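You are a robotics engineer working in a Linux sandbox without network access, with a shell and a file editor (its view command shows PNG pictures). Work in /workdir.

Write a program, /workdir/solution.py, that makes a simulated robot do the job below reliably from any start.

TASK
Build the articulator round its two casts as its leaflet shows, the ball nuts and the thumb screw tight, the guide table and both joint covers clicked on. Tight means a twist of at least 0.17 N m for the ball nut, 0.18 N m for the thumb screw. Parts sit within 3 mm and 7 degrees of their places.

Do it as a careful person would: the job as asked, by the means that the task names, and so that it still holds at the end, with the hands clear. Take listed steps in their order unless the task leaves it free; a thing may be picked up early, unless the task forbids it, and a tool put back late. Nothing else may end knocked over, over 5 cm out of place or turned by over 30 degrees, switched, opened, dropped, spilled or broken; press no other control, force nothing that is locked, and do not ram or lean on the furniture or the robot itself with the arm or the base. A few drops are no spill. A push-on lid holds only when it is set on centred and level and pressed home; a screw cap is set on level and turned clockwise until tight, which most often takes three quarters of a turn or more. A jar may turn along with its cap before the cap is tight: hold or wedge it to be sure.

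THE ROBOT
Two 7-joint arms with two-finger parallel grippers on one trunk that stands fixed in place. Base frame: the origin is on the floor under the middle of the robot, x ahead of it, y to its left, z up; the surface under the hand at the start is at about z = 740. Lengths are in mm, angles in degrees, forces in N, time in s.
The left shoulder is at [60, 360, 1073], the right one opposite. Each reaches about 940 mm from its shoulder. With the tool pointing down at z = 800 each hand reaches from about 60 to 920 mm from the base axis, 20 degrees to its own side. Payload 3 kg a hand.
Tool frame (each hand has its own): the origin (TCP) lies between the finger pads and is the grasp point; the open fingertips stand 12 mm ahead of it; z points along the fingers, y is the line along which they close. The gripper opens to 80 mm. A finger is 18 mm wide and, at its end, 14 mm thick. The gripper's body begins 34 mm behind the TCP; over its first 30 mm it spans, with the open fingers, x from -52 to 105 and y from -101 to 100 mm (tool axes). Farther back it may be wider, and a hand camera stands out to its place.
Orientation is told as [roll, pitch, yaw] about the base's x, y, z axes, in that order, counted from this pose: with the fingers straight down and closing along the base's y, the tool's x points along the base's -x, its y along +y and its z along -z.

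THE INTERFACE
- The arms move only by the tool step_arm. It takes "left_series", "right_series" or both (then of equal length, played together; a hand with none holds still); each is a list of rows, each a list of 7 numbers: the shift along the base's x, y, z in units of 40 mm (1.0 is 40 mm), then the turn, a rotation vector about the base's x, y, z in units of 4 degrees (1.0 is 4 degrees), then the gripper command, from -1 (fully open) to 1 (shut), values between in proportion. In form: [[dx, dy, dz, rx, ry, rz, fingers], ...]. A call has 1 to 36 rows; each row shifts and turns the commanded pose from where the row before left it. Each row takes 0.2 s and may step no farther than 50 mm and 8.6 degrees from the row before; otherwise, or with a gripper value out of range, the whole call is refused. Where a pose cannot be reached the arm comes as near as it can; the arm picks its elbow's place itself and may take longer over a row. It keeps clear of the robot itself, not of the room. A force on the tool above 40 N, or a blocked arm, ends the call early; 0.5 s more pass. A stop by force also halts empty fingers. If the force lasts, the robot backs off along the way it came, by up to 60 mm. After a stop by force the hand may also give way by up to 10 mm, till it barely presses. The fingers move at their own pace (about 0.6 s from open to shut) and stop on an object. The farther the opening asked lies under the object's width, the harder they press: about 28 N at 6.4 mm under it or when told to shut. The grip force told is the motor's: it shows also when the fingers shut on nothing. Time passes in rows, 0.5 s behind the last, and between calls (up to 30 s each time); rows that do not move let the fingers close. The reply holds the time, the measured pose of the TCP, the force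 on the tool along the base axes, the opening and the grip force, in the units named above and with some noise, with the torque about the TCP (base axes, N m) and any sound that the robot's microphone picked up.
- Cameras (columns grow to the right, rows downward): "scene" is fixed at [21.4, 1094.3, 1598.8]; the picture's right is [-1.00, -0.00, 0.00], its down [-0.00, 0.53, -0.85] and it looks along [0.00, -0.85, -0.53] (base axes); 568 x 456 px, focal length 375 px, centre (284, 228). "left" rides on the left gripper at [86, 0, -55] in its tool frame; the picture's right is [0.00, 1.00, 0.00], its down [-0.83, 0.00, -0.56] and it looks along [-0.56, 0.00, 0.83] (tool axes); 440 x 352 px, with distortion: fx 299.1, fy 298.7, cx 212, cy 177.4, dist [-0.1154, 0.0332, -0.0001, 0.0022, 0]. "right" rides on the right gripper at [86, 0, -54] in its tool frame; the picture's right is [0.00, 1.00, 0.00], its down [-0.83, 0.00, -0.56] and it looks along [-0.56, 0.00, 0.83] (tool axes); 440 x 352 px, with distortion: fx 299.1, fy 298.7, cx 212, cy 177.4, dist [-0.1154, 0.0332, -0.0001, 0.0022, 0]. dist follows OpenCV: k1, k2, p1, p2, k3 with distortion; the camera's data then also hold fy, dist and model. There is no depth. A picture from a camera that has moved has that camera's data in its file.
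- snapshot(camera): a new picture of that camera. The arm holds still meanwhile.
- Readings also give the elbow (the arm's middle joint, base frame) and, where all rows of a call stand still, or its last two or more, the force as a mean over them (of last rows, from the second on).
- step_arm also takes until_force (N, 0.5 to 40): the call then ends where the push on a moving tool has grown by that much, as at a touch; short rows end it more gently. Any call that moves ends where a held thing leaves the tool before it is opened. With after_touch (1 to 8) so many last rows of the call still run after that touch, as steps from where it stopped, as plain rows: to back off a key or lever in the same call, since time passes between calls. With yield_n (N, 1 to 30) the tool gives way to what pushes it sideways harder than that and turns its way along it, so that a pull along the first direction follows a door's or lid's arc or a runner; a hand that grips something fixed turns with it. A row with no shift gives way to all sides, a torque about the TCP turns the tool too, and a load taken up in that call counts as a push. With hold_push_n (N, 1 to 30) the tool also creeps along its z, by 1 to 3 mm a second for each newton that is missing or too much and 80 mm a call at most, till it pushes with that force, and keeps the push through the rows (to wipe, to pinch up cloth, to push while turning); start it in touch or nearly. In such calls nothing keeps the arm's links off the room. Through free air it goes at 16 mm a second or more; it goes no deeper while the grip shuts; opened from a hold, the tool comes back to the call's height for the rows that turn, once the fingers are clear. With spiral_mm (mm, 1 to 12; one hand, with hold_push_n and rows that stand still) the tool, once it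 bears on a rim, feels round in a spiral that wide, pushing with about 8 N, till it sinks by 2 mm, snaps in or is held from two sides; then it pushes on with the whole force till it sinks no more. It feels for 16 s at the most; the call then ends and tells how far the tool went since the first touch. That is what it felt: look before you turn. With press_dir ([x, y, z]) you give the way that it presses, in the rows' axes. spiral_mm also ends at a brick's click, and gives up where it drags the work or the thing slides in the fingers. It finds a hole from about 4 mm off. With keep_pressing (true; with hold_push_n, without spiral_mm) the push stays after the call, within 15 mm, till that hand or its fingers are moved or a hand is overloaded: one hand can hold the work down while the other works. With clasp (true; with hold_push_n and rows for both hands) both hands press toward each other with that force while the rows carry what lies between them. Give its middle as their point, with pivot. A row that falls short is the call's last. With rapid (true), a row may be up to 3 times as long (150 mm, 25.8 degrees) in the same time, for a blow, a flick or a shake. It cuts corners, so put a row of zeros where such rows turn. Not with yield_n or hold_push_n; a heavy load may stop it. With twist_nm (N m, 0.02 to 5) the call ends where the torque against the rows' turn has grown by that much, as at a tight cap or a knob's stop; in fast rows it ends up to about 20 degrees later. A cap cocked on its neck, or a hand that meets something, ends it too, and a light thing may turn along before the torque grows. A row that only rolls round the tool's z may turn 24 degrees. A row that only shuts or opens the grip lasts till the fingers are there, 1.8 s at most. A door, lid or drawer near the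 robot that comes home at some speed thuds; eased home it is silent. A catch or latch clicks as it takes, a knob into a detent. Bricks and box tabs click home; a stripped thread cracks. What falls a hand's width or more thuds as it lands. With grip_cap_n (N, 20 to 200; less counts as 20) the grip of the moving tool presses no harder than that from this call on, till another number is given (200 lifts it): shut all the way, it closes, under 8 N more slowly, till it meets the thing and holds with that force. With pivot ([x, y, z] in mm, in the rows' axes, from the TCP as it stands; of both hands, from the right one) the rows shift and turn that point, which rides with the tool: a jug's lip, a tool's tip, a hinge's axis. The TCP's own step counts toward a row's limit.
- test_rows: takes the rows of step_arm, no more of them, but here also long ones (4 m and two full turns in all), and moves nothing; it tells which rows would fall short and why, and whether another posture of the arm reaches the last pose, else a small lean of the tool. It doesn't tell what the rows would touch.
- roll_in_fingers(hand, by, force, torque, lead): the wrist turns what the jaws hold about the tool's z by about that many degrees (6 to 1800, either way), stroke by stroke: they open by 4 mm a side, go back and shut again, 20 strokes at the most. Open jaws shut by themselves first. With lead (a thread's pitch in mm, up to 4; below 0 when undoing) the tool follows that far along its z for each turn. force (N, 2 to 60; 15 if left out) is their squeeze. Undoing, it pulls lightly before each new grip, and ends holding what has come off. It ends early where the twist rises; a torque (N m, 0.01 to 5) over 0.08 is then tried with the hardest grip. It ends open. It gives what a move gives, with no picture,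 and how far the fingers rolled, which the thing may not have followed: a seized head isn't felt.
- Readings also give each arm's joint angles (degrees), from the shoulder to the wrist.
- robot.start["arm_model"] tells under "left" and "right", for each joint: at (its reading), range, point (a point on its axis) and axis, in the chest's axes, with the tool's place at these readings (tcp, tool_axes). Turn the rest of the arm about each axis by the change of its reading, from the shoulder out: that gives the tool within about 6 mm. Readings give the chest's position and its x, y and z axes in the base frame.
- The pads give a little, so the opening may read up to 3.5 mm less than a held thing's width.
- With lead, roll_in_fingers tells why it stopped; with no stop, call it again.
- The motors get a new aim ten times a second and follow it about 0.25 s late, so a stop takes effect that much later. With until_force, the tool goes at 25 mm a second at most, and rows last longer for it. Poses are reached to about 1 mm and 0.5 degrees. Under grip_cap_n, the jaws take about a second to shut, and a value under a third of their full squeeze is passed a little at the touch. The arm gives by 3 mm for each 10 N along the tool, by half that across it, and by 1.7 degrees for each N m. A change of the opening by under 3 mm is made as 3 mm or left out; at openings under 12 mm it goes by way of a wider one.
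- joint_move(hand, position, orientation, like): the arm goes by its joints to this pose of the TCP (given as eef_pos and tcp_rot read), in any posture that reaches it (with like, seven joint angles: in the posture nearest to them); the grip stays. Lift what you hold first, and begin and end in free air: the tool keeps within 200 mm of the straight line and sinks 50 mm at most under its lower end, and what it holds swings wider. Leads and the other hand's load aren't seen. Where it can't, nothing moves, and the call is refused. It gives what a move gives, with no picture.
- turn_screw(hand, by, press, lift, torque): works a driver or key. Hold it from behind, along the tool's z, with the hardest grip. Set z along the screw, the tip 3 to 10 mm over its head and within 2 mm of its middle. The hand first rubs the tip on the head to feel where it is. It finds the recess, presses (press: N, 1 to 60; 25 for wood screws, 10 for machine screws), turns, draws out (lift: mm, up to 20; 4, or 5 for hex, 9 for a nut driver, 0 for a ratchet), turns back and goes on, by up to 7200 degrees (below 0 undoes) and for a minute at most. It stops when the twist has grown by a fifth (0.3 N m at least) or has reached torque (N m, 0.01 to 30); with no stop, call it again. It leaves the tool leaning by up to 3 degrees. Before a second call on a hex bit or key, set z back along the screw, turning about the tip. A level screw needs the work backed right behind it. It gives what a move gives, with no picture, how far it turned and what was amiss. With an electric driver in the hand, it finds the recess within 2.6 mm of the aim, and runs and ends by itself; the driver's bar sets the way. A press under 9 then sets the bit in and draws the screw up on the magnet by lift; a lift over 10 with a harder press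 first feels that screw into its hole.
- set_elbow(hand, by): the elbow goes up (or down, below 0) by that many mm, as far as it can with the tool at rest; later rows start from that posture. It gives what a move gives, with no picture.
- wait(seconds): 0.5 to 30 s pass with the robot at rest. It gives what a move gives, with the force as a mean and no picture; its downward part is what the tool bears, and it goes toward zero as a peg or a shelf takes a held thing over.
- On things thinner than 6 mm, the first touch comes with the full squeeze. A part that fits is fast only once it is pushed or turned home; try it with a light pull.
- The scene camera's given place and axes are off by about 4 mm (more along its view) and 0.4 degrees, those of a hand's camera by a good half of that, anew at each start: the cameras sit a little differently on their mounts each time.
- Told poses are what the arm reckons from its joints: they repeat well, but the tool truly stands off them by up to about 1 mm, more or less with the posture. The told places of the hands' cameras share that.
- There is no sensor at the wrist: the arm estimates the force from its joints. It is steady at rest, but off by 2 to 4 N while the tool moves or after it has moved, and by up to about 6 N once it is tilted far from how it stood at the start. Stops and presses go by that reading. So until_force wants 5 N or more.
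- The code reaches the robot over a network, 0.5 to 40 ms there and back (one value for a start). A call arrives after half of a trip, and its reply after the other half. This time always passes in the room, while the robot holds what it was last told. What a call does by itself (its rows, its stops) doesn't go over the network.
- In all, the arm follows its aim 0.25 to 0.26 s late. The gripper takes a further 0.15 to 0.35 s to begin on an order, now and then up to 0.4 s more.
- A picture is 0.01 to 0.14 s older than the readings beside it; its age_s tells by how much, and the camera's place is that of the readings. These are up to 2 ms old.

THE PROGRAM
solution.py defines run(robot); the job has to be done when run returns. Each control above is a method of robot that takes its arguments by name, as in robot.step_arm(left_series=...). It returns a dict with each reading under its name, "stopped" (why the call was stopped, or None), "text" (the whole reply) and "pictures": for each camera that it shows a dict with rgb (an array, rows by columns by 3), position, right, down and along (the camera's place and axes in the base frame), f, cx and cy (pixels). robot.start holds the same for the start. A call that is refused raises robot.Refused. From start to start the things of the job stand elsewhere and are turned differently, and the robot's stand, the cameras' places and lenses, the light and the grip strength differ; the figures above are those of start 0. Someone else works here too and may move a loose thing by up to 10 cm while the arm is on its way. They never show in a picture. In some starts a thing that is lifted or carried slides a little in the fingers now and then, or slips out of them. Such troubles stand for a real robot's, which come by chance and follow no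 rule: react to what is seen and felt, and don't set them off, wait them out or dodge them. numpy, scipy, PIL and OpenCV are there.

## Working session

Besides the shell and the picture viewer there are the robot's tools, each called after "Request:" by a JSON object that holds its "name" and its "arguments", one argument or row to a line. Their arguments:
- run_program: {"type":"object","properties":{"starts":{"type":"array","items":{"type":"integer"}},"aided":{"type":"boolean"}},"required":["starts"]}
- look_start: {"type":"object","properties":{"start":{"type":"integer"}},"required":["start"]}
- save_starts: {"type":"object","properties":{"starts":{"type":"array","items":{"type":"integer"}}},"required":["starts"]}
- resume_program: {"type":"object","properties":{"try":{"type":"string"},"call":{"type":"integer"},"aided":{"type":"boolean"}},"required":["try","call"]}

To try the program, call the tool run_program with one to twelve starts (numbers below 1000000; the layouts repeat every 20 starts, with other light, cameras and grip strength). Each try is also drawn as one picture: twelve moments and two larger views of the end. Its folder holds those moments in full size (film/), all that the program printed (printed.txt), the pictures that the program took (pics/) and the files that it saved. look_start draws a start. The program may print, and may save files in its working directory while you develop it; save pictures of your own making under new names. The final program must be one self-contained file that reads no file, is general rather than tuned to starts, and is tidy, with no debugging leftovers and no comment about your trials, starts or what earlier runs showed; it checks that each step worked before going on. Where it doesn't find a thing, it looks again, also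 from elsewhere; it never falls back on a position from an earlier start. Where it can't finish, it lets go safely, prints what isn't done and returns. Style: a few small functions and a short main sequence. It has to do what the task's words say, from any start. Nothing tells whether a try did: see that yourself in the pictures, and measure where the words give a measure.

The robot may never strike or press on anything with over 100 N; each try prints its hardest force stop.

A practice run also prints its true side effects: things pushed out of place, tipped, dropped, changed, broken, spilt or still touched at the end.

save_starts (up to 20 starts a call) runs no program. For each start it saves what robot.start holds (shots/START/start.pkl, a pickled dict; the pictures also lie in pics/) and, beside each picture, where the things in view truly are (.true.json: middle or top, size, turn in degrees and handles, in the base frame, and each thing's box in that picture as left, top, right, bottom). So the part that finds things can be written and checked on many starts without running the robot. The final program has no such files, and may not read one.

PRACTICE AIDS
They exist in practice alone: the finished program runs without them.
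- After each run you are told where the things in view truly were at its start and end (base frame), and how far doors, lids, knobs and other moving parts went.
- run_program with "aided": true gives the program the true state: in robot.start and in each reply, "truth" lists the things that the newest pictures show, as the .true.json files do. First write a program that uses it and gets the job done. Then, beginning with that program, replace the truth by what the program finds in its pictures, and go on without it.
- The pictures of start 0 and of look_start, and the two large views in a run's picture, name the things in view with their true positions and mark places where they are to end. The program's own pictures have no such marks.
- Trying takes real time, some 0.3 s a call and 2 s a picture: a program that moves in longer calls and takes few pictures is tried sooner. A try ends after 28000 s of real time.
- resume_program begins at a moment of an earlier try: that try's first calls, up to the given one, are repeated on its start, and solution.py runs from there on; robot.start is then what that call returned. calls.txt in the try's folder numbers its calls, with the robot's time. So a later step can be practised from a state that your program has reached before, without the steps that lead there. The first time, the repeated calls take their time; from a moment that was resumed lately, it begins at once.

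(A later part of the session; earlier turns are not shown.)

```bash
cd /workdir; ls; ls runs | tail -15; wc -l src/*
```

```text
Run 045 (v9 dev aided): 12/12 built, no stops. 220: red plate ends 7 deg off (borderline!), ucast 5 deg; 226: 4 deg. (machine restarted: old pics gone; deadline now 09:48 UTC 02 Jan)
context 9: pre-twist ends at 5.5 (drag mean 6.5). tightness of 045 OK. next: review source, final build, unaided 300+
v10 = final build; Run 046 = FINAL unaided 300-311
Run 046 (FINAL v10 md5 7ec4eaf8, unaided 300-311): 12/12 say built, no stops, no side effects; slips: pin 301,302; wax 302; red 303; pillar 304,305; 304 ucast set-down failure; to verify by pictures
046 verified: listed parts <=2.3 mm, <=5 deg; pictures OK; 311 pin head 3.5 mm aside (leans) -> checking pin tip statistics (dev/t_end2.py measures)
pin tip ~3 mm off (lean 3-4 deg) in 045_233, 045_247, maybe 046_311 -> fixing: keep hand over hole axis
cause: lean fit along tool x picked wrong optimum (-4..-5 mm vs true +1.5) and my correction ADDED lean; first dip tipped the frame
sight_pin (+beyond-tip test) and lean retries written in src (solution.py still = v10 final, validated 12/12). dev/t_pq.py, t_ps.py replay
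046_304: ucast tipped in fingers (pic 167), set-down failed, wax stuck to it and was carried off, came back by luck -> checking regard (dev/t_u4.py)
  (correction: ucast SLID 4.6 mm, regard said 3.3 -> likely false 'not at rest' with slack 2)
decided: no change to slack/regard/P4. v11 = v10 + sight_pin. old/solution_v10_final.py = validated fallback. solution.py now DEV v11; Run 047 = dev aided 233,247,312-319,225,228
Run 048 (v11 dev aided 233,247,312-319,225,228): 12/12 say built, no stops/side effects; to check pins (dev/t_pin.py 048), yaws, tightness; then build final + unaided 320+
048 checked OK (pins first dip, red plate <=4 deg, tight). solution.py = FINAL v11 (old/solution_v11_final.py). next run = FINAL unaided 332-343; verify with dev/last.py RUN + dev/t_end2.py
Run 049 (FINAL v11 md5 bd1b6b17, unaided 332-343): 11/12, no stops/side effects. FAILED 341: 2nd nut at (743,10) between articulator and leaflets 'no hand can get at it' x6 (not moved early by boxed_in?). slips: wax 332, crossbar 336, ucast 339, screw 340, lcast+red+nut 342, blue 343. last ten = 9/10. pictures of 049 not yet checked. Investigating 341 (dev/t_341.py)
dev
old
pics
runs
shots
solution.py
src
start0
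tab.py
v
048_start317
048_start318
048_start319
049_start332
049_start333
049_start334
049_start335
049_start336
049_start337
049_start338
049_start339
049_start340
049_start341
049_start342
049_start343
  259 src/10_geometry.py
  114 src/20_parts.py
   65 src/25_kinds.py
  159 src/30_vision.py
  235 src/35_search.py
  219 src/40_arm.py
  126 src/50_bench.py
  169 src/60_plan.py
  133 src/70_look.py
  136 src/75_carry.py
  145 src/77_fasten.py
  140 src/80_main.py
 1900 total
```

```bash
cd /workdir; cat src/80_main.py; cat src/60_plan.py
```

```text
# ---------------------------------------------------------------- the job

EASY = 8  # the cost up to which a way of taking a part is good enough


def put_aside(bench, part):
    planner = Planner(bench, part, aside=True)
    arm = fetch(bench, planner, *need(planner.taking(), 'no hand can get at it'))
    set_down(bench, planner, arm)
    let_go(arm)


def boxed_in(bench, part):
    """Whether a part would be much harder to get at once the articulator has grown beside it."""
    if part.pose is None:
        return False
    later = Planner(bench, part, True, bench.obstacles_to_come(part)).taking()[0]
    return later > EASY and later > Planner(bench, part, True).taking()[0] + 4


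def in_the_way(bench, part):
    """The loose parts that lie on a part, lean against it or leave the fingers no room beside it."""
    touching = [other for other in bench.neighbours(part, 1.5) if other.kind.shape.radius < part.kind.shape.radius]
    cost = Planner(bench, part, True).taking()[0]
    if touching or cost < 2 * EASY:
        return touching
    return [other for other in bench.neighbours(part, 100) if other.kind is not PIN
            and Planner(bench, part, True, bench.obstacles(part, other)).taking()[0] < min(cost - EASY, 2 * EASY)][:1]


def make_room(bench, part):
    """Clears the way to a part, and moves it to an easier place if it can't go straight to its seat."""
    for other in in_the_way(bench, part):
        persist(bench, put_aside, other)
    if not Planner(bench, part).taking()[1]:
        put_aside(bench, part)


def install(bench, part):
    """Brings a part to its seat, unless it is there already, and fastens it."""
    sitting, planner = bench.sits(part), Planner(bench, part)
    arm, grip = need(planner.taking(), 'no hand can get at it')
    placer = arm.other if planner.turns_over(grip) else arm
    if bench.gauge is not placer:
        inspect(bench, placer)
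    fetch(bench, planner, arm, grip)
    if not sitting:
        set_down(bench, Planner(bench, part), placer)
    placer.held, part.attached = None, part.kind in THREADED
    if part.kind in THREADED:
        Thread(bench, placer, part).tighten(0 if sitting else FREE_TURN)
    elif part.kind is UPPER_PLATE:
        allow_for_drag(placer, part)
    let_go(placer)
    if part.kind in CLICKED and not bench.clicked:
        click_home(bench, part)


def verify(bench, part):
    """Looks whether a part that has just been built in sits in its place."""
    kind, part.pose, part.built = part.kind, bench.base.pose @ part.seat, True
    pictures, others = inspect(bench, bench.arms[0]), bench.others(part)
    part.pose = refit(kind, part.pose, pictures, others)
    if not kind.proud:
        part.pose = settle(kind.shape, part.pose, pictures, others, part.pose[2, 3])
    part.built = bench.sits(part) and credit(kind, part.pose, pictures, others) > 0.1
    if not part.built:
        raise Setback('it does not sit in its place')


def build_in(bench, part):
    if not bench.gauge:
        inspect(bench, bench.arms[0])
    home = bench.base.pose
    if not bench.sits(part):
        make_room(bench, part)
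    if part.kind in THREADED or not bench.sits(part):
        install(bench, part)
    verify(bench, part)
    if part.kind is NUT and apart(home, bench.base.pose)[1] > 10:
        slide_back(bench, home)


def free_hands(bench):
    """After a setback: sets down what a hand still holds, opens the hands and lifts them."""
    for arm in sorted(bench.arms, key=lambda arm: bool(arm.held)):
        if arm.parked:
            continue
        part = arm.held
        try:
            if part and arm.set_fingers(0, part.kind.squeeze) > 2:
                set_down(bench, Planner(bench, part, aside=True), arm)
        except Setback as setback:
            print(f'Setting the {part.kind.name} down: {setback}.')
        if arm.held:
            part.pose = shift(*arm.pose[:2, 3]) @ resting(part.kind.shape, 0, 0)
        let_go(arm)


def persist(bench, step, part, tries=6):
    """Takes a step with a part. After a setback it looks for what went missing and tries again."""
    missing = None
    for arm in bench.arms:
        arm.troubles, arm.snaps = [], 0
    for _ in range(tries):
        try:
            for thing in (bench.base, part):
                if thing is missing or thing.pose is None:
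                    relocate(bench, thing)
                if thing.pose is None:
                    raise Setback(f'the {thing.kind.name} is nowhere to be seen', thing)
            missing = None
            return part.built or step(bench, part)
        except Setback as setback:
            print(f'{part.kind.name.capitalize()}: {setback}.')
            if not isinstance(setback, Replan):
                missing, bench.gauge = setback.missing or part, None
                bench.arms[0].troubles.append(bench.arms[0].goal)
            free_hands(bench)
    raise Setback(f'gave up on the {part.kind.name}')


def run(robot):
    left, right = Arm(robot, 'left'), Arm(robot, 'right')
    left.other, right.other = right, left
    bench = Bench([left, right])
    try:
        persist(bench, None, bench.base)
        for part in bench.parts:
            if boxed_in(bench, part):
                persist(bench, put_aside, part)
        for part in bench.parts:
            persist(bench, build_in, part)
        park(bench, bench.arms[0])
    except Setback as setback:
        print(f'Stopped: {setback}.')
    undone = [part.kind.name for part in bench.parts if not part.built]
    print(f'Not done: {", ".join(undone)}.' if undone else 'The articulator is built.')


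# ---------------------------------------------------------------- planning

MEETING = np.array([430.0, 0.0, 1000.0])


@dataclass(eq=False)
class Grip:
    tool: np.ndarray  # the tool's pose in the part's axes
    width: float
    lean: float
    cost: float


@lru_cache(maxsize=None)
def grips(kind):
    found = []
    for rank, (x, y, z, yaw, back, width) in enumerate(kind.holds):
        for spin, lean in itertools.product(range(0, 360, 180 if kind.period else 15), range(-175, 181, 5)):
            tool = shift(x, y, z) @ turn('z', yaw + spin) @ DOWN @ turn('y', lean) @ shift(z=-back)
            askew = abs(wrap(lean, 90))
            found.append(Grip(tool, width, lean, 0.03 * rank + 5 * bool(askew) + 0.05 * askew))
    return found


def clearance(shape, pose, points):
    near = points[norm(points - carry(pose, shape.middle)) < shape.radius + 15]
    return shape.distance(carry(inv(pose), near)).min(initial=15)


def finger_room(shape, pose, grip, points):
    """The hand's margin from a shape between its open fingers and from points around it, and the opening that gives it."""
    openings = [min(round(grip.width + extra), WIDE) for extra in (20, 12, 7)]
    skin = carry(inv(grip.tool), shape.skin)
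    return max((min(finger_shape(opening).distance(skin[skin[:, 2] < FINGERTIP]).min() + 0.5,
                    clearance(hand_shape(opening), pose @ grip.tool, points)), opening) for opening in openings)


def crowding(margin):
    return 25 / margin - 2.5 if margin > 0.5 else np.inf


def cheapest(options, extra):
    """The least sum of an option's cost and its extra cost, which is slow to work out; and that option."""
    best = np.inf, None
    for cost, option in sorted(options, key=itemgetter(0)):
        if cost < best[0]:
            best = min(best, (cost + extra(option), option), key=itemgetter(0))
    return best


def need(choice, reason):
    cost, option = choice
    if cost == np.inf:
        raise Setback(reason)
    return option


def beside_meeting(arm):
    return tool_pose(MEETING + (0, 220 * arm.sign, 0), -30 * arm.sign)


def meeting(giver, grip, receiver, other):
    """The cost and the giver's pose for a handover in which both hands lean alike toward each other."""
    lean = np.arccos(np.clip(grip.tool[:3, 2] @ other.tool[:3, 2], -1, 1)) / 2
    options = []
    for heading in range(0, 360, 10):
        taking = tool_pose(MEETING, heading, (-receiver.sign * lean, 0, 0))
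        giving = taking @ inv(other.tool) @ grip.tool
        unlike = norm(giving[:3, 2] - taking[:3, 2] * (1, -1, 1))
        options.append((20 * unlike + giver.strain(giving) + receiver.strain(taking), giving))
    return min(options, key=itemgetter(0))


def route(arm, goal, obstacles):
    """The way to a goal: up, across at the lowest height that is clear, and down."""
    bodies = [(hand_shape(round(arm.width)), np.eye(4)), (hand_shape(arm.opening), np.eye(4))]
    if arm.held:
        bodies[1] = arm.held.kind.shape, inv(arm.grip.tool)
    for height in np.arange(np.clip(max(arm.aim[2, 3], goal[2, 3]), BENCH + 90, 1060), 1075, 15):
        up, over = (arm.in_reach(raised(pose, height)) for pose in (arm.aim, goal))
        if all(clearance(shape, pose @ offset, obstacles) > 12
               for pose in arm.line(up, over, 25) for shape, offset in bodies):
            break
    return [pose for pose, end in ((up, arm.aim), (over, goal)) if pose[2, 3] > end[2, 3] + 1] + [goal]


class Planner:
    """Chooses the arms and the grips for bringing a part to its seat, or for putting it aside."""

    def __init__(self, bench, part, aside=False, obstacles=None):
        self.part, self.arms, self.aside = part, bench.arms, aside
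        self.entry = 24 if aside else part.kind.entry - part.kind.proud
        self.places = bench.spare_places(part) if aside else bench.seats(part)
        self.most_tilt = 50 if aside else 5 if part.kind in THREADED else 21
        self.obstacles = bench.obstacles(part) if obstacles is None else obstacles
        self.rooms, self.passes = {}, {}

    def room(self, pose, grip):
        tool = pose @ grip.tool
        key = (tool.round(2) + 0).tobytes(), grip.width
        if key not in self.rooms:
            lowest = hand_shape(grip.width).heights(tool)[0]
            beside = self.obstacles[self.obstacles[:, 2] > lowest - 0.5]
            self.rooms[key] = finger_room(self.part.kind.shape, pose, grip, beside) if lowest > BENCH - 1 else (0, WIDE)
        return self.rooms[key]

    def tightness(self, arm, pose, grip):
        forearm_room = norm(self.obstacles - arm.forearm_end(pose @ grip.tool)).min() - LIMB_RADIUS
        return crowding(min(self.room(pose, grip)[0], forearm_room / 2))

    def final_tilt(self, grip):
        return tilt_of(self.places[0] @ grip.tool @ DOWN)

    def turns_over(self, grip):
        return self.final_tilt(grip) > 60

    def placing(self, arm, grip):
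        """The cost and the best of the places for an arm that holds the part in a grip."""
        if self.final_tilt(grip) > self.most_tilt:
            return np.inf, None
        return cheapest([(arm.strain(place @ grip.tool), place) for place in self.places],
                        lambda place: self.tightness(arm, place, grip))

    def passing(self, grip, receiver, giver=None):
        """The cost and the grip with which the receiver best takes the part over from the other hand."""
        hand = carry(grip.tool, hand_shape(grip.width).skin)

        def extra(other):
            cost = crowding(finger_room(self.part.kind.shape, np.eye(4), other, hand)[0]) + self.fouling(other)
            if cost < np.inf:
                cost += self.placing(receiver, other)[0] + (meeting(giver, grip, receiver, other)[0] if giver else 0)
            return cost
        return cheapest([(other.cost + 5 * abs(other.tool[:3, 1] @ grip.tool[:3, 1]), other)
                         for other in grips(self.part.kind) if other.lean % 180 == 0 and self.final_tilt(other) < 1], extra)

    def fouling(self, grip):
        return 0 if clearance(hand_shape(grip.width + 6), grip.tool, self.part.kind.shape.skin) > -0.8 else np.inf

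    def takings(self):
        """The grips that suit the way the part lies, each raised so that the hand stays above what it lies on."""
        floor = self.part.kind.shape.heights(self.part.pose)[0]
        for grip in grips(self.part.kind):
            tool = self.part.pose @ grip.tool
            tilt, skew = tilt_of(tool @ DOWN), abs(tool[2, 1])
            if tilt < 50 and skew < 0.35:
                lift = max(floor + 1.5 - hand_shape(grip.width).heights(tool)[0], 0)
                if lift < 4.5:
                    yield replace(grip, tool=inv(self.part.pose) @ shift(z=lift) @ tool,
                                  cost=grip.cost + 0.1 * tilt + 20 * skew + lift)

    def onward(self, arm, grip):
        """The cost of getting the part to its place from a grip, by way of the other hand if it must be turned over."""
        if not self.turns_over(grip):
            return self.placing(arm, grip)[0]
        key = arm, grip.width, grip.lean
        if key not in self.passes:
            self.passes[key] = self.passing(grip, arm.other)[0]
        return self.passes[key]

    def taking(self):
        """The cost, and the arm and grip with which to pick the part up. The arm at work is preferred."""
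        def extra(option):
            arm, grip = option
            cost = self.tightness(arm, self.part.pose, grip) + self.fouling(grip)
            return cost + self.onward(arm, grip) if cost < np.inf else cost
        return cheapest([(grip.cost + arm.strain(self.part.pose @ grip.tool) + rank, (arm, grip))
                         for grip in self.takings() for rank, arm in enumerate(self.arms)], extra)
```

```bash
cd /workdir; cat src/50_bench.py; cat dev/t_pq.py; cat runs/049_start341/printed.txt | tail -40
```

```text
# ---------------------------------------------------------------- what is known of the bench

@dataclass(eq=False)
class Part:
    kind: Kind
    seat: np.ndarray = None
    pose: np.ndarray = None
    built: bool = False
    attached: bool = False  # whether it has been started on its thread

    @property
    def centre(self):
        return carry(self.pose, self.kind.shape.middle)


def all_turns(pose, period):
    return [pose @ turn('z', yaw) for yaw in range(0, 360, period or 15)]


@lru_cache(maxsize=4)
def assembled(parts):
    """The parts in their seats, as one thing."""
    shape = Shape()
    for part in parts:
        shape.join(part.kind.shape, part.seat[:3, 3])
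    return Kind('articulator', shape, list({colour for part in parts for colour in part.kind.colours}), 360)


class Bench:
    def __init__(self, arms):
        self.arms = arms   # the one at work comes first
        self.gauge = None  # the arm whose camera last measured the lower frame
        self.base = Part(LOWER_FRAME, np.eye(4), built=True)
        self.parts = [Part(kind, shift(*seat)) for kind, seat in LEAFLET]
        self.things = [Part(RACK), self.base, *self.parts]
        self.scenery = np.zeros((0, 3))
        self.back = (0,), (np.inf,)  # the leaflets' foot, as its y and x values
        self.surveys = 0

    @property
    def built(self):
        return tuple(thing for thing in self.things if thing.built)

    @property
    def clicked(self):
        """Whether a snap has been heard during this step, and no pop that undid it."""
        return sum(arm.snaps for arm in self.arms) > 0

    def others(self, *parts):
        return [(thing.kind.shape, thing.pose) for thing in self.things if thing not in parts and thing.pose is not None]

    def obstacles(self, *parts):
        return np.concatenate([self.scenery] + [carry(pose, shape.skin) for shape, pose in self.others(*parts)])

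    def obstacles_to_come(self, part):
        """What will stand about when it is the part's turn."""
        earlier = self.parts[:self.parts.index(part)]
        built = [carry(self.base.pose @ other.seat, other.kind.shape.skin) for other in earlier]
        return np.concatenate([self.obstacles(part, *earlier), *built])

    def note(self, part, pose):
        """Takes down a part's pose. What is built goes along with the lower frame."""
        for thing in self.parts:
            if part is self.base and thing.built:
                thing.pose = pose @ inv(part.pose) @ thing.pose
        part.pose = pose

    def before_leaflets(self, pose):
        ys, xs = self.back
        return pose[0, 3] < xs[abs(np.subtract(ys, pose[1, 3])).argmin()] - 2

    def search(self, overview, part, least=CREDIBLE):
        """Looks for a part in an overview; for one that has gone astray also on the articulator. Returns whether it shows."""
        things, kind = self.built if part is self.base else (part,), part.kind
        if part is self.base:
            kind = assembled(things)
        elif part.pose is not None and norm((part.centre - self.base.centre)[:2]) < 200:
            floors = {17, part.seat[2, 3], *(thing.kind.shape.heights(thing.seat)[1] for thing in self.built[-5:])}
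            kind = replace(kind, rests=[*kind.rests, *itertools.product({tilt for tilt, _ in kind.rests}, floors)])
        merit, pose = overview.find(kind, self.others(*things), self.before_leaflets, CERTAIN if part.pose is None else 1)
        if merit > least:
            self.note(part, pose)
        return merit > least

    def chart(self, pictures):
        """Finds the leaflets, the parts that aren't built in yet, and what else stands about."""
        overview = Overview(pictures, (200, -704), (1000, 576))
        self.back = overview.grid[0, :, 1], overview.leaflet_foot
        wanted = [thing for thing in self.things if thing is self.base or not thing.built]
        for thing in wanted:
            thing.pose = thing.pose if thing.built else None
        for thing in sorted(wanted, key=lambda thing: -thing.kind.shape.radius):
            self.search(overview, thing, DOUBTFUL if self.surveys else CREDIBLE)
        self.scenery = np.r_[overview.leaflets(), overview.clutter(self.others())]

    def neighbours(self, part, within):
        """The other loose parts that lie within a distance of a part."""
        loose = [other for other in self.parts if other is not part and other.pose is not None and not other.built]
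        return [other for other in loose
                if part.kind.shape.distance(carry(inv(part.pose) @ other.pose, other.kind.shape.skin)).min() < within]

    def misfit(self, part):
        """How far a part is from its seat, in mm and in degrees."""
        return part.kind.apart(self.base.pose @ part.seat, part.pose)

    def sits(self, part):
        """Whether a part is in its seat, or on its way down its thread."""
        if part.kind in CLICKED:
            return self.clicked
        distance, angle = self.misfit(part)
        return distance < 13 if part.attached else distance < np.hypot(part.kind.play, part.kind.proud) and angle < 7

    def seats(self, part):
        return all_turns(self.base.pose @ part.seat @ shift(z=part.kind.proud), part.kind.period)

    def spare_places(self, part):
        """Poses at which a part can be put aside, with room all round and in easy reach of both arms."""
        if part.kind is PIN:  # it stands only in its rack
            return all_turns(part.pose, 0)
        spots = np.array(list(itertools.product(range(380, 580, 15), range(-330, 391, 15))))
        room = cKDTree(self.obstacles(part)[:, :2]).query(spots)[0] - part.kind.shape.radius
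        too_far = np.max([norm(spots - arm.shoulder[:2]) - 750 for arm in self.arms], axis=0).clip(0)
        spot = spots[np.argmax(np.minimum(room, 70) - too_far - 0.05 * norm(spots - part.centre[:2]))]
        return all_turns(shift(*spot) @ resting(part.kind.shape, part.kind.rests[0][0], 0), 15)
"""Replays the pin's lean fit on runs without logs."""
import sys,glob,json,pickle,os
sys.path.insert(0,'/workdir/dev')
from t_pp import files,meta,aims
for _f in sorted(glob.glob('/workdir/src/*.py')): exec(compile(open(_f).read(),_f,'exec'))
np.set_printoptions(suppress=True,precision=1,linewidth=220)
class R: pass
def pin_picture(run):
    cache=f'/workdir/v/pin_{run}.pkl'
    f=list(aims(run))[-1][0]; side=f.split('_')[-1][:-4]
    r=R(); r.start=pickle.load(open(f'/workdir/shots/{run.split("start")[1]}/start.pkl','rb')); arm=Arm(r,side); told=arm.mount
    def pic(f,w):
        d=meta(f); d['rgb']=cv2.imread(f)[...,::-1]
        cam=frame(Rotation.from_matrix(np.c_[d['right'],d['down'],d['along']]).as_matrix(),d['position'])
        return Picture(d,cam@inv(told),arm.mount,finger_shape(w))
    if os.path.exists(cache): arm.mount=pickle.load(open(cache,'rb'))
    else:
        arm.calibrate([pic(g,80) for g in files(run) if side in g and '/000_' not in g][:9]); pickle.dump(arm.mount,open(cache,'wb'))
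    return pic(f,15)
GRIP=shift(z=111)@DOWN@shift(z=-3)
if __name__=='__main__':
  for r in sorted(glob.glob('/workdir/runs/046_*')):
    p=pin_picture(r.split('/')[-1]); sh=pin_tip_shape()
    guesses=[p.tool@turn('x',a)@turn('y',b)@inv(GRIP) for a,b in itertools.product((-1.5,0,1.5),range(-2,3))]
    fits=[fit(sh,g,[p],LEANING,pivot=p.tool) for g in guesses]; S=[support(sh,q,[p]) for q in fits]
    opts={}
    for q,s in zip(fits,S): 
        t=(inv(p.tool)@q)[:2,3]; k=round(t[0]); opts[k]=max(opts.get(k,(0,)),(s,*t))
    print(r[-3:],' | '.join(f'{s:.2f} ({x:.1f},{y:.1f})' for s,x,y in sorted(opts.values(),reverse=True)))
Ball nut: no hand can get at it.
Ball nut: no hand can get at it.
Ball nut: no hand can get at it.
Ball nut: no hand can get at it.
Ball nut: no hand can get at it.
Ball nut: no hand can get at it.
Stopped: gave up on the ball nut.
Not done: ball nut, upper frame, incisal pin, thumb screw, joint cover, joint cover.
```

```bash
cd /workdir; cat src/70_look.py; cat src/35_search.py
```

```text
# ---------------------------------------------------------------- looking

SURVEY_ROWS = [(424, 970, 0, 24), (670, 980, 0, 14), (758, 975, 180, -20)]  # the tool's x, z, heading and pitch
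SURVEY_COLUMNS = {'left': (290, 150, 10), 'right': (-440, -280, -130)}


def park(bench, arm):
    if not arm.parked:
        arm.move(*route(arm, arm.rest, bench.obstacles(arm.held)))
        if arm.cramped or arm.windup > 40:
            arm.unwind()


def travel(bench, arm, goal):
    """Moves an arm over the things on the bench to a pose, once the other arm is out of its way."""
    park(bench, arm.other)
    bench.arms = [arm, arm.other]
    if arm.cramped or arm.windup > 80 and not arm.held:
        park(bench, arm)
    arm.move(*route(arm, goal, bench.obstacles(arm.held)))


def look_from(bench, arm, poses):
    pictures = []
    for pose in poses:
        travel(bench, arm, pose)
        pictures.append(arm.look())
    return pictures


def stations(arm):
    return [tool_pose((x, y, z), heading, (0, np.radians(pitch), 0))
            for row, (x, z, heading, pitch) in enumerate(SURVEY_ROWS) for y in SURVEY_COLUMNS[arm.side][::(-1) ** row]]


def survey(bench):
    """Looks over the whole bench with both hands, and from other places than the last time."""
    pictures, aside = [], shift(y=(0, -45, 45)[bench.surveys % 3])
    for arm in bench.arms:
        arm.opening = WIDE
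        own = look_from(bench, arm, [aside @ pose for pose in stations(arm)])
        arm.calibrate(own)
        pictures += own
    bench.chart(pictures)
    bench.gauge = None
    bench.surveys += 1


def around(part, pictures):
    return Overview(pictures, part.centre[:2].round() - 176, part.centre[:2].round() + 176)


def on_thread(bench, part):
    """Looks for a nut or screw along its thread. Returns whether it shows there."""
    pictures, others = inspect(bench, bench.arms[0]), bench.others(part)
    guesses = [bench.base.pose @ part.seat @ shift(z=z) for z in (0, 3, 6)]
    part.pose = best_fit(part.kind.shape, guesses, pictures, (1, 1, 3, 0.01, 0.01, 0.01), others)[1]
    return credit(part.kind, part.pose, pictures, others) > CREDIBLE


def relocate(bench, part):
    """Looks for a part around where it was last, and then all over the bench."""
    if part.attached and on_thread(bench, part):
        return
    if part.pose is not None:
        centre, pictures = part.centre[:2], []
        for arm in bench.arms:
            arm.opening = WIDE
            pictures += look_from(bench, arm, [pose for pose in stations(arm) if all(abs(pose[:2, 3] - centre) < (300, 170))])
        if pictures and bench.search(around(part, pictures), part):
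            return
    survey(bench)


def inspect(bench, arm):
    """Measures the lower frame anew. Returns the two pictures taken for that."""
    base = bench.base
    top = max(thing.kind.shape.heights(thing.pose)[1] for thing in bench.built)
    poses = [arm.in_reach(tool_pose((*base.pose[:2, 3], top + 88), heading - 20 * arm.sign)) for heading in (-50, 50)]
    pictures = look_from(bench, arm, sorted(poses, key=lambda pose: abs(arm.heading(pose) - arm.heading(arm.aim))))
    merit, pose = best_fit(base.kind.shape, [base.pose], pictures, ON_BENCH, bench.others(base))
    if merit < 0.47 and bench.search(around(base, pictures), base):
        merit, pose = best_fit(base.kind.shape, [base.pose, pose], pictures, ON_BENCH, bench.others(base))
    if merit < 0.32:
        raise Setback('the lower frame is not where it stood', base)
    bench.note(base, pose)
    bench.gauge = arm
    return pictures


def confirm_frame(bench, arm, picture):
    """Makes sure, past a held part, that the articulator still stands where it was measured."""
    others = bench.others(arm.held, *bench.built) + [(arm.held.kind.shape, picture.tool @ inv(arm.grip.tool))]
    merit, pose = best_fit(assembled(bench.built).shape, [bench.base.pose], [picture], ON_BENCH, others)
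    if merit < 0.25 or apart(pose @ arm.held.seat, bench.base.pose @ arm.held.seat)[0] > 3:
        raise Setback('the lower frame is not where it stood', bench.base)


def reconsider(bench, part, pictures):
    """Makes sure from close by that a part lies the way up and round that it seemed to."""
    kind, others = part.kind, bench.others(part)
    merit, rival = likeliest(kind, part.pose, pictures, others)
    if kind.apart(rival, part.pose)[1] > 12 and merit > max(1.2 * credit(kind, part.pose, pictures, others), 0.3):
        part.pose = rival
        raise Replan('it lies otherwise than it seemed')


def recheck(bench, part, pictures):
    """Refines a loose part's pose from close by, and makes sure that it still lies there."""
    kind, others = part.kind, bench.others(part)
    pose = settle(kind.shape, refit(kind, part.pose, pictures, others), pictures, others)
    shows = credit(kind, pose, pictures[-1:], others) > 0.15 or support(kind.shape, pose, pictures[-1:], others) > 0.25
    if not shows or kind.apart(pose, part.pose)[0] > max(kind.shape.radius / 6, 7):
        raise Setback(f'the {kind.name} is not where it lay')
    part.pose = pose if kind.period else unspun(pose, part.pose)


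def regard(arm, picture):
    """Checks how the held part sits in the fingers, and takes note if it has slid. A round one stays in the pads' grooves."""
    kind, tool = arm.held.kind, picture.tool
    expected = tool @ inv(arm.grip.tool)
    steady = best_fit(kind.shape, [expected], [picture], (0.1, 0.1, 0.1, 0.1, 0.2, 0.2), pivot=tool)[0]
    if kind.period:
        guesses = [tool @ turn('y', tip) @ shift(x, 0, z) @ inv(arm.grip.tool)
                   for tip in (0, -8, 8) for x, z in ((0, 0), (0, 3), (0, 6), (-6, 0), (6, 0))]
        merit, seen = best_fit(kind.shape, guesses, [picture], IN_HAND, pivot=tool)
    else:
        guesses = [expected @ shift(z=slide) for slide in (0, -3, -6, 3)]
        merit, seen = best_fit(kind.shape, guesses, [picture], IN_GROOVE, pivot=expected)
    if merit > 1.15 * steady + 0.04:
        arm.grip = replace(arm.grip, tool=inv(seen) @ tool)


# ---------------------------------------------------------------- searching

CELL = 2.0
DOUBTFUL, CREDIBLE, CERTAIN = 0.15, 0.22, 0.45


def likeness(rgb, colours):
    """From 0 to 1: how well pixels match one of the colours, in light or shade."""
    value = rgb.mean(-1).clip(0.02)
    hue = rgb / value[..., None]
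    best = 0
    for colour in np.float32(colours):
        tint = colour / colour.mean()
        slack = 0.04 + 0.02 / colour.mean() + 0.2 * norm(tint - 1)
        shade = np.log(value / colour.mean()) / (0.3 + 0.05 / colour.mean() + 0.5 * norm(tint - 1))
        best = np.maximum(best, 1 / (1 + (((hue - tint) ** 2).sum(-1) / slack ** 2 + shade ** 2) ** 2))
    return best


def colour_share(colours, points, pictures, others):
    shares = [likeness(sample(picture.rgb, picture.project(points[None])[0])[0], colours)[picture.shows(points, others)]
              for picture in pictures]
    return sum(map(np.sum, shares)) / (sum(map(len, shares)) + 2)


def right_way_up(shape, pose, pictures, others):
    """From 0 to 1: how well the pictures agree that a thing is dark in the middle of its underside, and not of its top."""
    points, votes = carry(pose, np.r_[UP * shape.bounds[:, 2:], shape.core[:60]]), [True]
    for picture in pictures:
        values = sample(picture.rgb, picture.project(points[None])[0])[0].mean(1)
        facing = unit(picture.pose[:3, 3] - points[:2]) @ pose[:3, 2] * (-1, 1) > 0.6
        agrees = (values[:2] < 0.6 * np.percentile(values, 75)) == (True, False)
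        votes += list(agrees[facing & picture.shows(points[:2], others)])
    return np.mean(votes)


def credit(kind, pose, pictures, others=()):
    """How well the pictures bear out a thing: its edges show, and its colour fills it but not its surroundings."""
    shape = kind.shape
    filled = colour_share(kind.colours, carry(pose, shape.core[:60]), pictures, others)
    if likeness(np.ones(3), kind.colours) < 0.1:
        around = at_height(circle(shape.radius + 2), 0) + carry(pose, shape.middle)
        filled *= (1 - colour_share(kind.colours, around, pictures, others)) ** 2
    if kind.dark_below:
        filled *= right_way_up(shape, pose, pictures, others) ** 2
    return support(shape, pose, pictures, others) * np.sqrt(filled)


def refit(kind, pose, pictures, others):
    """Fits a thing, also from guesses shifted and turned around its pose, since its outline may partly match at a wrong one."""
    def best(guesses):
        return best_fit(kind.shape, guesses, pictures, ON_BENCH, others)
    plain_merit, plain = best([pose])
    lengthwise = [pose @ shift(x) for x in (-8, 8) if kind.shape.radius > 65]
    pose = best([plain, *lengthwise, *(shift(*offset) @ pose for offset in circle(3, count=6))])[1]
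    yaws = np.arange(-2, 3) * min(480 / kind.shape.radius, 15) if kind.period or abs(pose[2, 2]) < 0.99 else [0]
    merit, pose = best([spun(pose, carry(pose, kind.shape.middle), yaw) for yaw in yaws])
    return pose if merit > 1.08 * plain_merit else plain


def settle(shape, pose, pictures, others=(), floor=BENCH):
    """Fits a thing as it is thought to lie, unless the pictures clearly show it tipped or at another height."""
    flat_merit, flat = best_fit(shape, [pose], pictures, ON_BENCH, others)
    free_merit, free = best_fit(shape, [pose, shift(z=5) @ pose], pictures, FREE, others)
    alike = tilt_of(inv(flat) @ free) < 6 and -4 < (carry(free, shape.middle) - carry(flat, shape.middle))[2] < 2.5
    clear = len(pictures) > 1 and free_merit > 1.1 * flat_merit + 0.04 and shape.heights(free)[0] > floor - 3
    return free if clear and not alike else flat


def overlaps(shape, pose, things):
    points = carry(pose, shape.core[:100])
    return any(np.mean(other.distance(carry(inv(place), points)) < 0) > 0.3 for other, place in things)


def best_views(pictures, point, count=5):
    showing = [picture for picture in pictures if picture.shows(point[None])[0]]
    return sorted(showing, key=lambda picture: norm(picture.pose[:3, 3] - point))[:count]


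def resting(shape, tilt, floor):
    pose = turn('x', tilt)
    return shift(z=BENCH + floor - shape.heights(pose)[0]) @ pose


def attitudes(kind, pose):
    """The ways in which a thing could lie where it is: turned or, if it is round, toppled."""
    if kind.period:
        return [pose @ turn('z', yaw) for yaw in range(0, kind.period, 8)]
    heart, floor = kind.shape.core.mean(0), kind.shape.heights(pose)[0] - BENCH
    guesses = [turn('z', yaw) @ resting(kind.shape, tilt, floor * (floor > 4))
               for tilt in sorted({tilt for tilt, _ in kind.rests}) for yaw in range(0, 360, 20 if tilt % 180 else 360)]
    if kind.dark_below:
        guesses.append(pose @ shift(*heart) @ turn('x', 180) @ shift(*-heart))
    return [shift(*(carry(pose, heart) - carry(guess, heart))[:2]) @ guess for guess in guesses]


def likeliest(kind, pose, pictures, others):
    """The credit and the pose of the most credible way in which a thing lies where it is."""
    rivals = [fit(kind.shape, guess, pictures, ON_BENCH, others) for guess in attitudes(kind, pose)]
    pose = refit(kind, max(rivals, key=lambda rival: credit(kind, rival, pictures, others)), pictures, others)
    return credit(kind, pose, pictures, others), pose


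def layers(lines, pose):
    """The lines of a thing, or of a tall one the few groups of them that lie at about the same height."""
    heights = carry(pose, lines[:, :3])[:, 2] - BENCH
    if heights.std() < 20:
        return [lines]
    groups = [lines[heights // 10 == band] for band in np.unique(heights // 10)]
    return sorted(groups, key=lambda group: group[:, 6].sum())[-3:]


def peaks(score, count):
    """The cells of a map's highest peaks."""
    score = score.copy()
    for _ in range(count):
        column, row = cv2.minMaxLoc(score)[3]
        cv2.circle(score, (column, row), 5, 0, -1)
        yield row, column


class Overview:
    """Pictures merged into maps of a part of the bench, as seen from above."""

    def __init__(self, pictures, low, high):
        self.pictures, self.levels = pictures, {}
        axes = [np.arange(a, b, CELL, np.float32) for a, b in zip(low, high)]
        self.grid = np.stack(np.meshgrid(*axes, indexing='ij'), -1)
        self.masks = [picture.mask() for picture in pictures]

    def flatten(self, picture, image, height):
        """An image laid onto the level plane at a height, and where on that plane it shows anything."""
        coarse = cv2.resize(self.grid, None, fx=0.25, fy=0.25, interpolation=cv2.INTER_AREA)
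        pixels, inside = picture.project(np.dstack([coarse, np.full(coarse.shape[:2], height)]))
        fine = cv2.resize(np.dstack([pixels, inside]).astype(np.float32), self.grid.shape[1::-1])
        flat = cv2.remap(image, fine[..., 0], fine[..., 1], cv2.INTER_LINEAR)
        return flat[..., :-1], flat[..., -1] * fine[..., 2] > 0.99

    def level(self, height):
        """The edges at a height, as vectors of their doubled direction, and the colours there."""
        if height not in self.levels:
            edges, colours, count = 0, 0, 0
            for picture, mask in zip(self.pictures, self.masks):
                rgb, seen = self.flatten(picture, np.dstack([cv2.GaussianBlur(picture.rgb, (0, 0), 0.7), mask]), height)
                slopes = np.gradient(cv2.transform(rgb, OPPONENT), axis=(0, 1))
                doubled = (slopes[0] + 1j * slopes[1]) ** 2 @ np.ones(3, np.complex64)
                edges += seen * doubled / (abs(doubled) + 0.04 ** 2)
                colours += seen[..., None] * rgb
                count += seen.astype(np.float32)
            edges, colours = edges / (count + 0.3), colours / count.clip(1)[..., None]
            self.levels[height] = np.dstack([edges.real, edges.imag, colours]).astype(np.float16)
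        return np.dsplit(self.levels[height].astype(np.float32), [2])

    def scores(self, kind, lines, poses):
        """Yields for each pose a map of how well some level lines of a thing and its colour match."""
        shape, weights = kind.shape, lines[:, 6]
        edges, colours = self.level(5 * round(np.average(carry(poses[0], lines[:, :3])[:, 2], weights=weights) / 5))
        maps = np.dstack([edges, likeness(colours, kind.colours)])
        half = int(shape.radius / CELL) + 3
        maps = np.pad(cv2.GaussianBlur(maps, (0, 0), 0.6), ((half, half), (half, half), (0, 0)))
        for pose in poses:
            doubled = -(lines[:, 3:6] @ pose[:2, :3].T @ (1, 1j)) ** 2 * weights
            pattern = np.zeros((2 * half + 1, 2 * half + 1, 3), np.float32)
            for spots, values in ((lines[:, :3], np.c_[doubled.real, doubled.imag, 0 * weights]),
                                  (shape.core, (0, 0, 0.5 * weights.sum() / len(shape.core)))):
                np.add.at(pattern, tuple((carry(pose, spots)[:, :2] / CELL + half).round().astype(int).T), values)
            yield cv2.matchTemplate(maps, pattern, cv2.TM_CCORR)

    def guesses(self, kind, rest, count):
        """The poses, turned and shifted from a resting pose, at which a thing fits the maps best."""
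        shape = kind.shape
        rest = shift(*-carry(rest, shape.middle)[:2]) @ rest
        lines, open_ = shape.contour(carry(inv(rest), (0, 0, BENCH + 500)))
        period = (kind.period if abs(rest[2, 2]) > 0.99 else 360) or 1
        yaws = np.arange(0, period, min(300 / shape.radius, 12))
        poses = [turn('z', yaw) @ rest for yaw in yaws]
        scores = map(sum, zip(*(self.scores(kind, layer, poses) for layer in layers(lines[open_], rest))))
        matches = [(score[cell], self.grid[cell], yaw) for yaw, score in zip(yaws, scores) for cell in peaks(score, count)]
        found, near = [], max(shape.radius - 60, 10)
        for _, spot, yaw in sorted(matches, key=itemgetter(0), reverse=True):
            if all(norm(spot - other) > near or abs(wrap(yaw - turned, period)) >= 25 for other, turned in found[:count]):
                found.append((spot, yaw))
        return [shift(*spot) @ turn('z', yaw) @ rest for spot, yaw in found[:count]]

    def find(self, kind, known, possible, enough):
        """The credit and the pose of the most credible thing of a kind that isn't one of the known things."""
        best = 0, None
        for tilt, floor in kind.rests:
            for guess in filter(possible, self.guesses(kind, resting(kind.shape, tilt, floor), 5)):
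                views = best_views(self.pictures, carry(guess, kind.shape.middle))
                pose = settle(kind.shape, guess, views, known)
                if not overlaps(kind.shape, pose, known):
                    best = max(best, (credit(kind, pose, views, known), pose), key=itemgetter(0))
            if best[0] > enough:
                return best
        if kind.period and best[0] > DOUBTFUL:
            views = best_views(self.pictures, carry(best[1], kind.shape.middle))
            best = max(best, likeliest(kind, best[1], views, known), key=itemgetter(0))
        return best

    @cached_property
    def leaflet_foot(self):
        """For each column of the maps: the x at which the leaflets' warm white paper begins, or infinity."""
        colours = self.level(BENCH)[1]
        value = colours.mean(-1).clip(0.02)
        warmth = (colours[..., 0] - colours[..., 2]) / value
        paper = (warmth > 0.035) & (warmth < 0.2) & (value > 0.85)
        paper = ndimage.binary_opening(ndimage.binary_closing(paper, np.ones((3, 9))), np.ones((2, 40)))
        foot = ndimage.median_filter(np.where(paper, self.grid[..., 0], np.inf).min(0), 31)
        return np.where(abs(foot - min(np.median(foot), 2000)) < 45, foot, np.inf)

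    def leaflets(self):
        """Points all over the leaflets' faces, which lean away from the robot, and over their sides."""
        foot, there = at_height(np.c_[self.leaflet_foot, self.grid[0, :, 1]], BENCH), np.isfinite(self.leaflet_foot)
        ends = foot[there & ~ndimage.binary_erosion(there)]
        return np.concatenate([foot[there][::3] + (0.53 * z, 0, z) for z in range(0, 270, 6)]
                              + [ends + (x, 0, z) for z in range(0, 270, 6) for x in np.arange(0.53 * z, 190, 12)])

    def clutter(self, known):
        """Points that fill the low things on the bench other than the known ones: no picture sees the bench through them."""
        images = []
        for picture in self.pictures:
            value = picture.rgb.mean(-1)
            bare = (value > 0.42) & (np.ptp(picture.rgb, axis=-1) < 0.2 * value) | (likeness(picture.rgb, [MAT]) > 0.2)
            images.append(np.dstack([bare, picture.mask(known)]))
        points, filled = [], True
        for height in BENCH + np.array([5, 12, 19, 26, 34]):
            flats = (self.flatten(picture, np.float32(image), height) for picture, image in zip(self.pictures, images))
            sights, bare_sights = sum(np.array([seen, bare[..., 0] * seen]) for bare, seen in flats)
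            filled &= (sights > 0) & (bare_sights < 0.5)
            filled = ndimage.binary_opening(filled, np.ones((3, 3)))
            points.append(at_height(self.grid[::2, ::2][filled[::2, ::2]], height))
        return np.concatenate(points)
```

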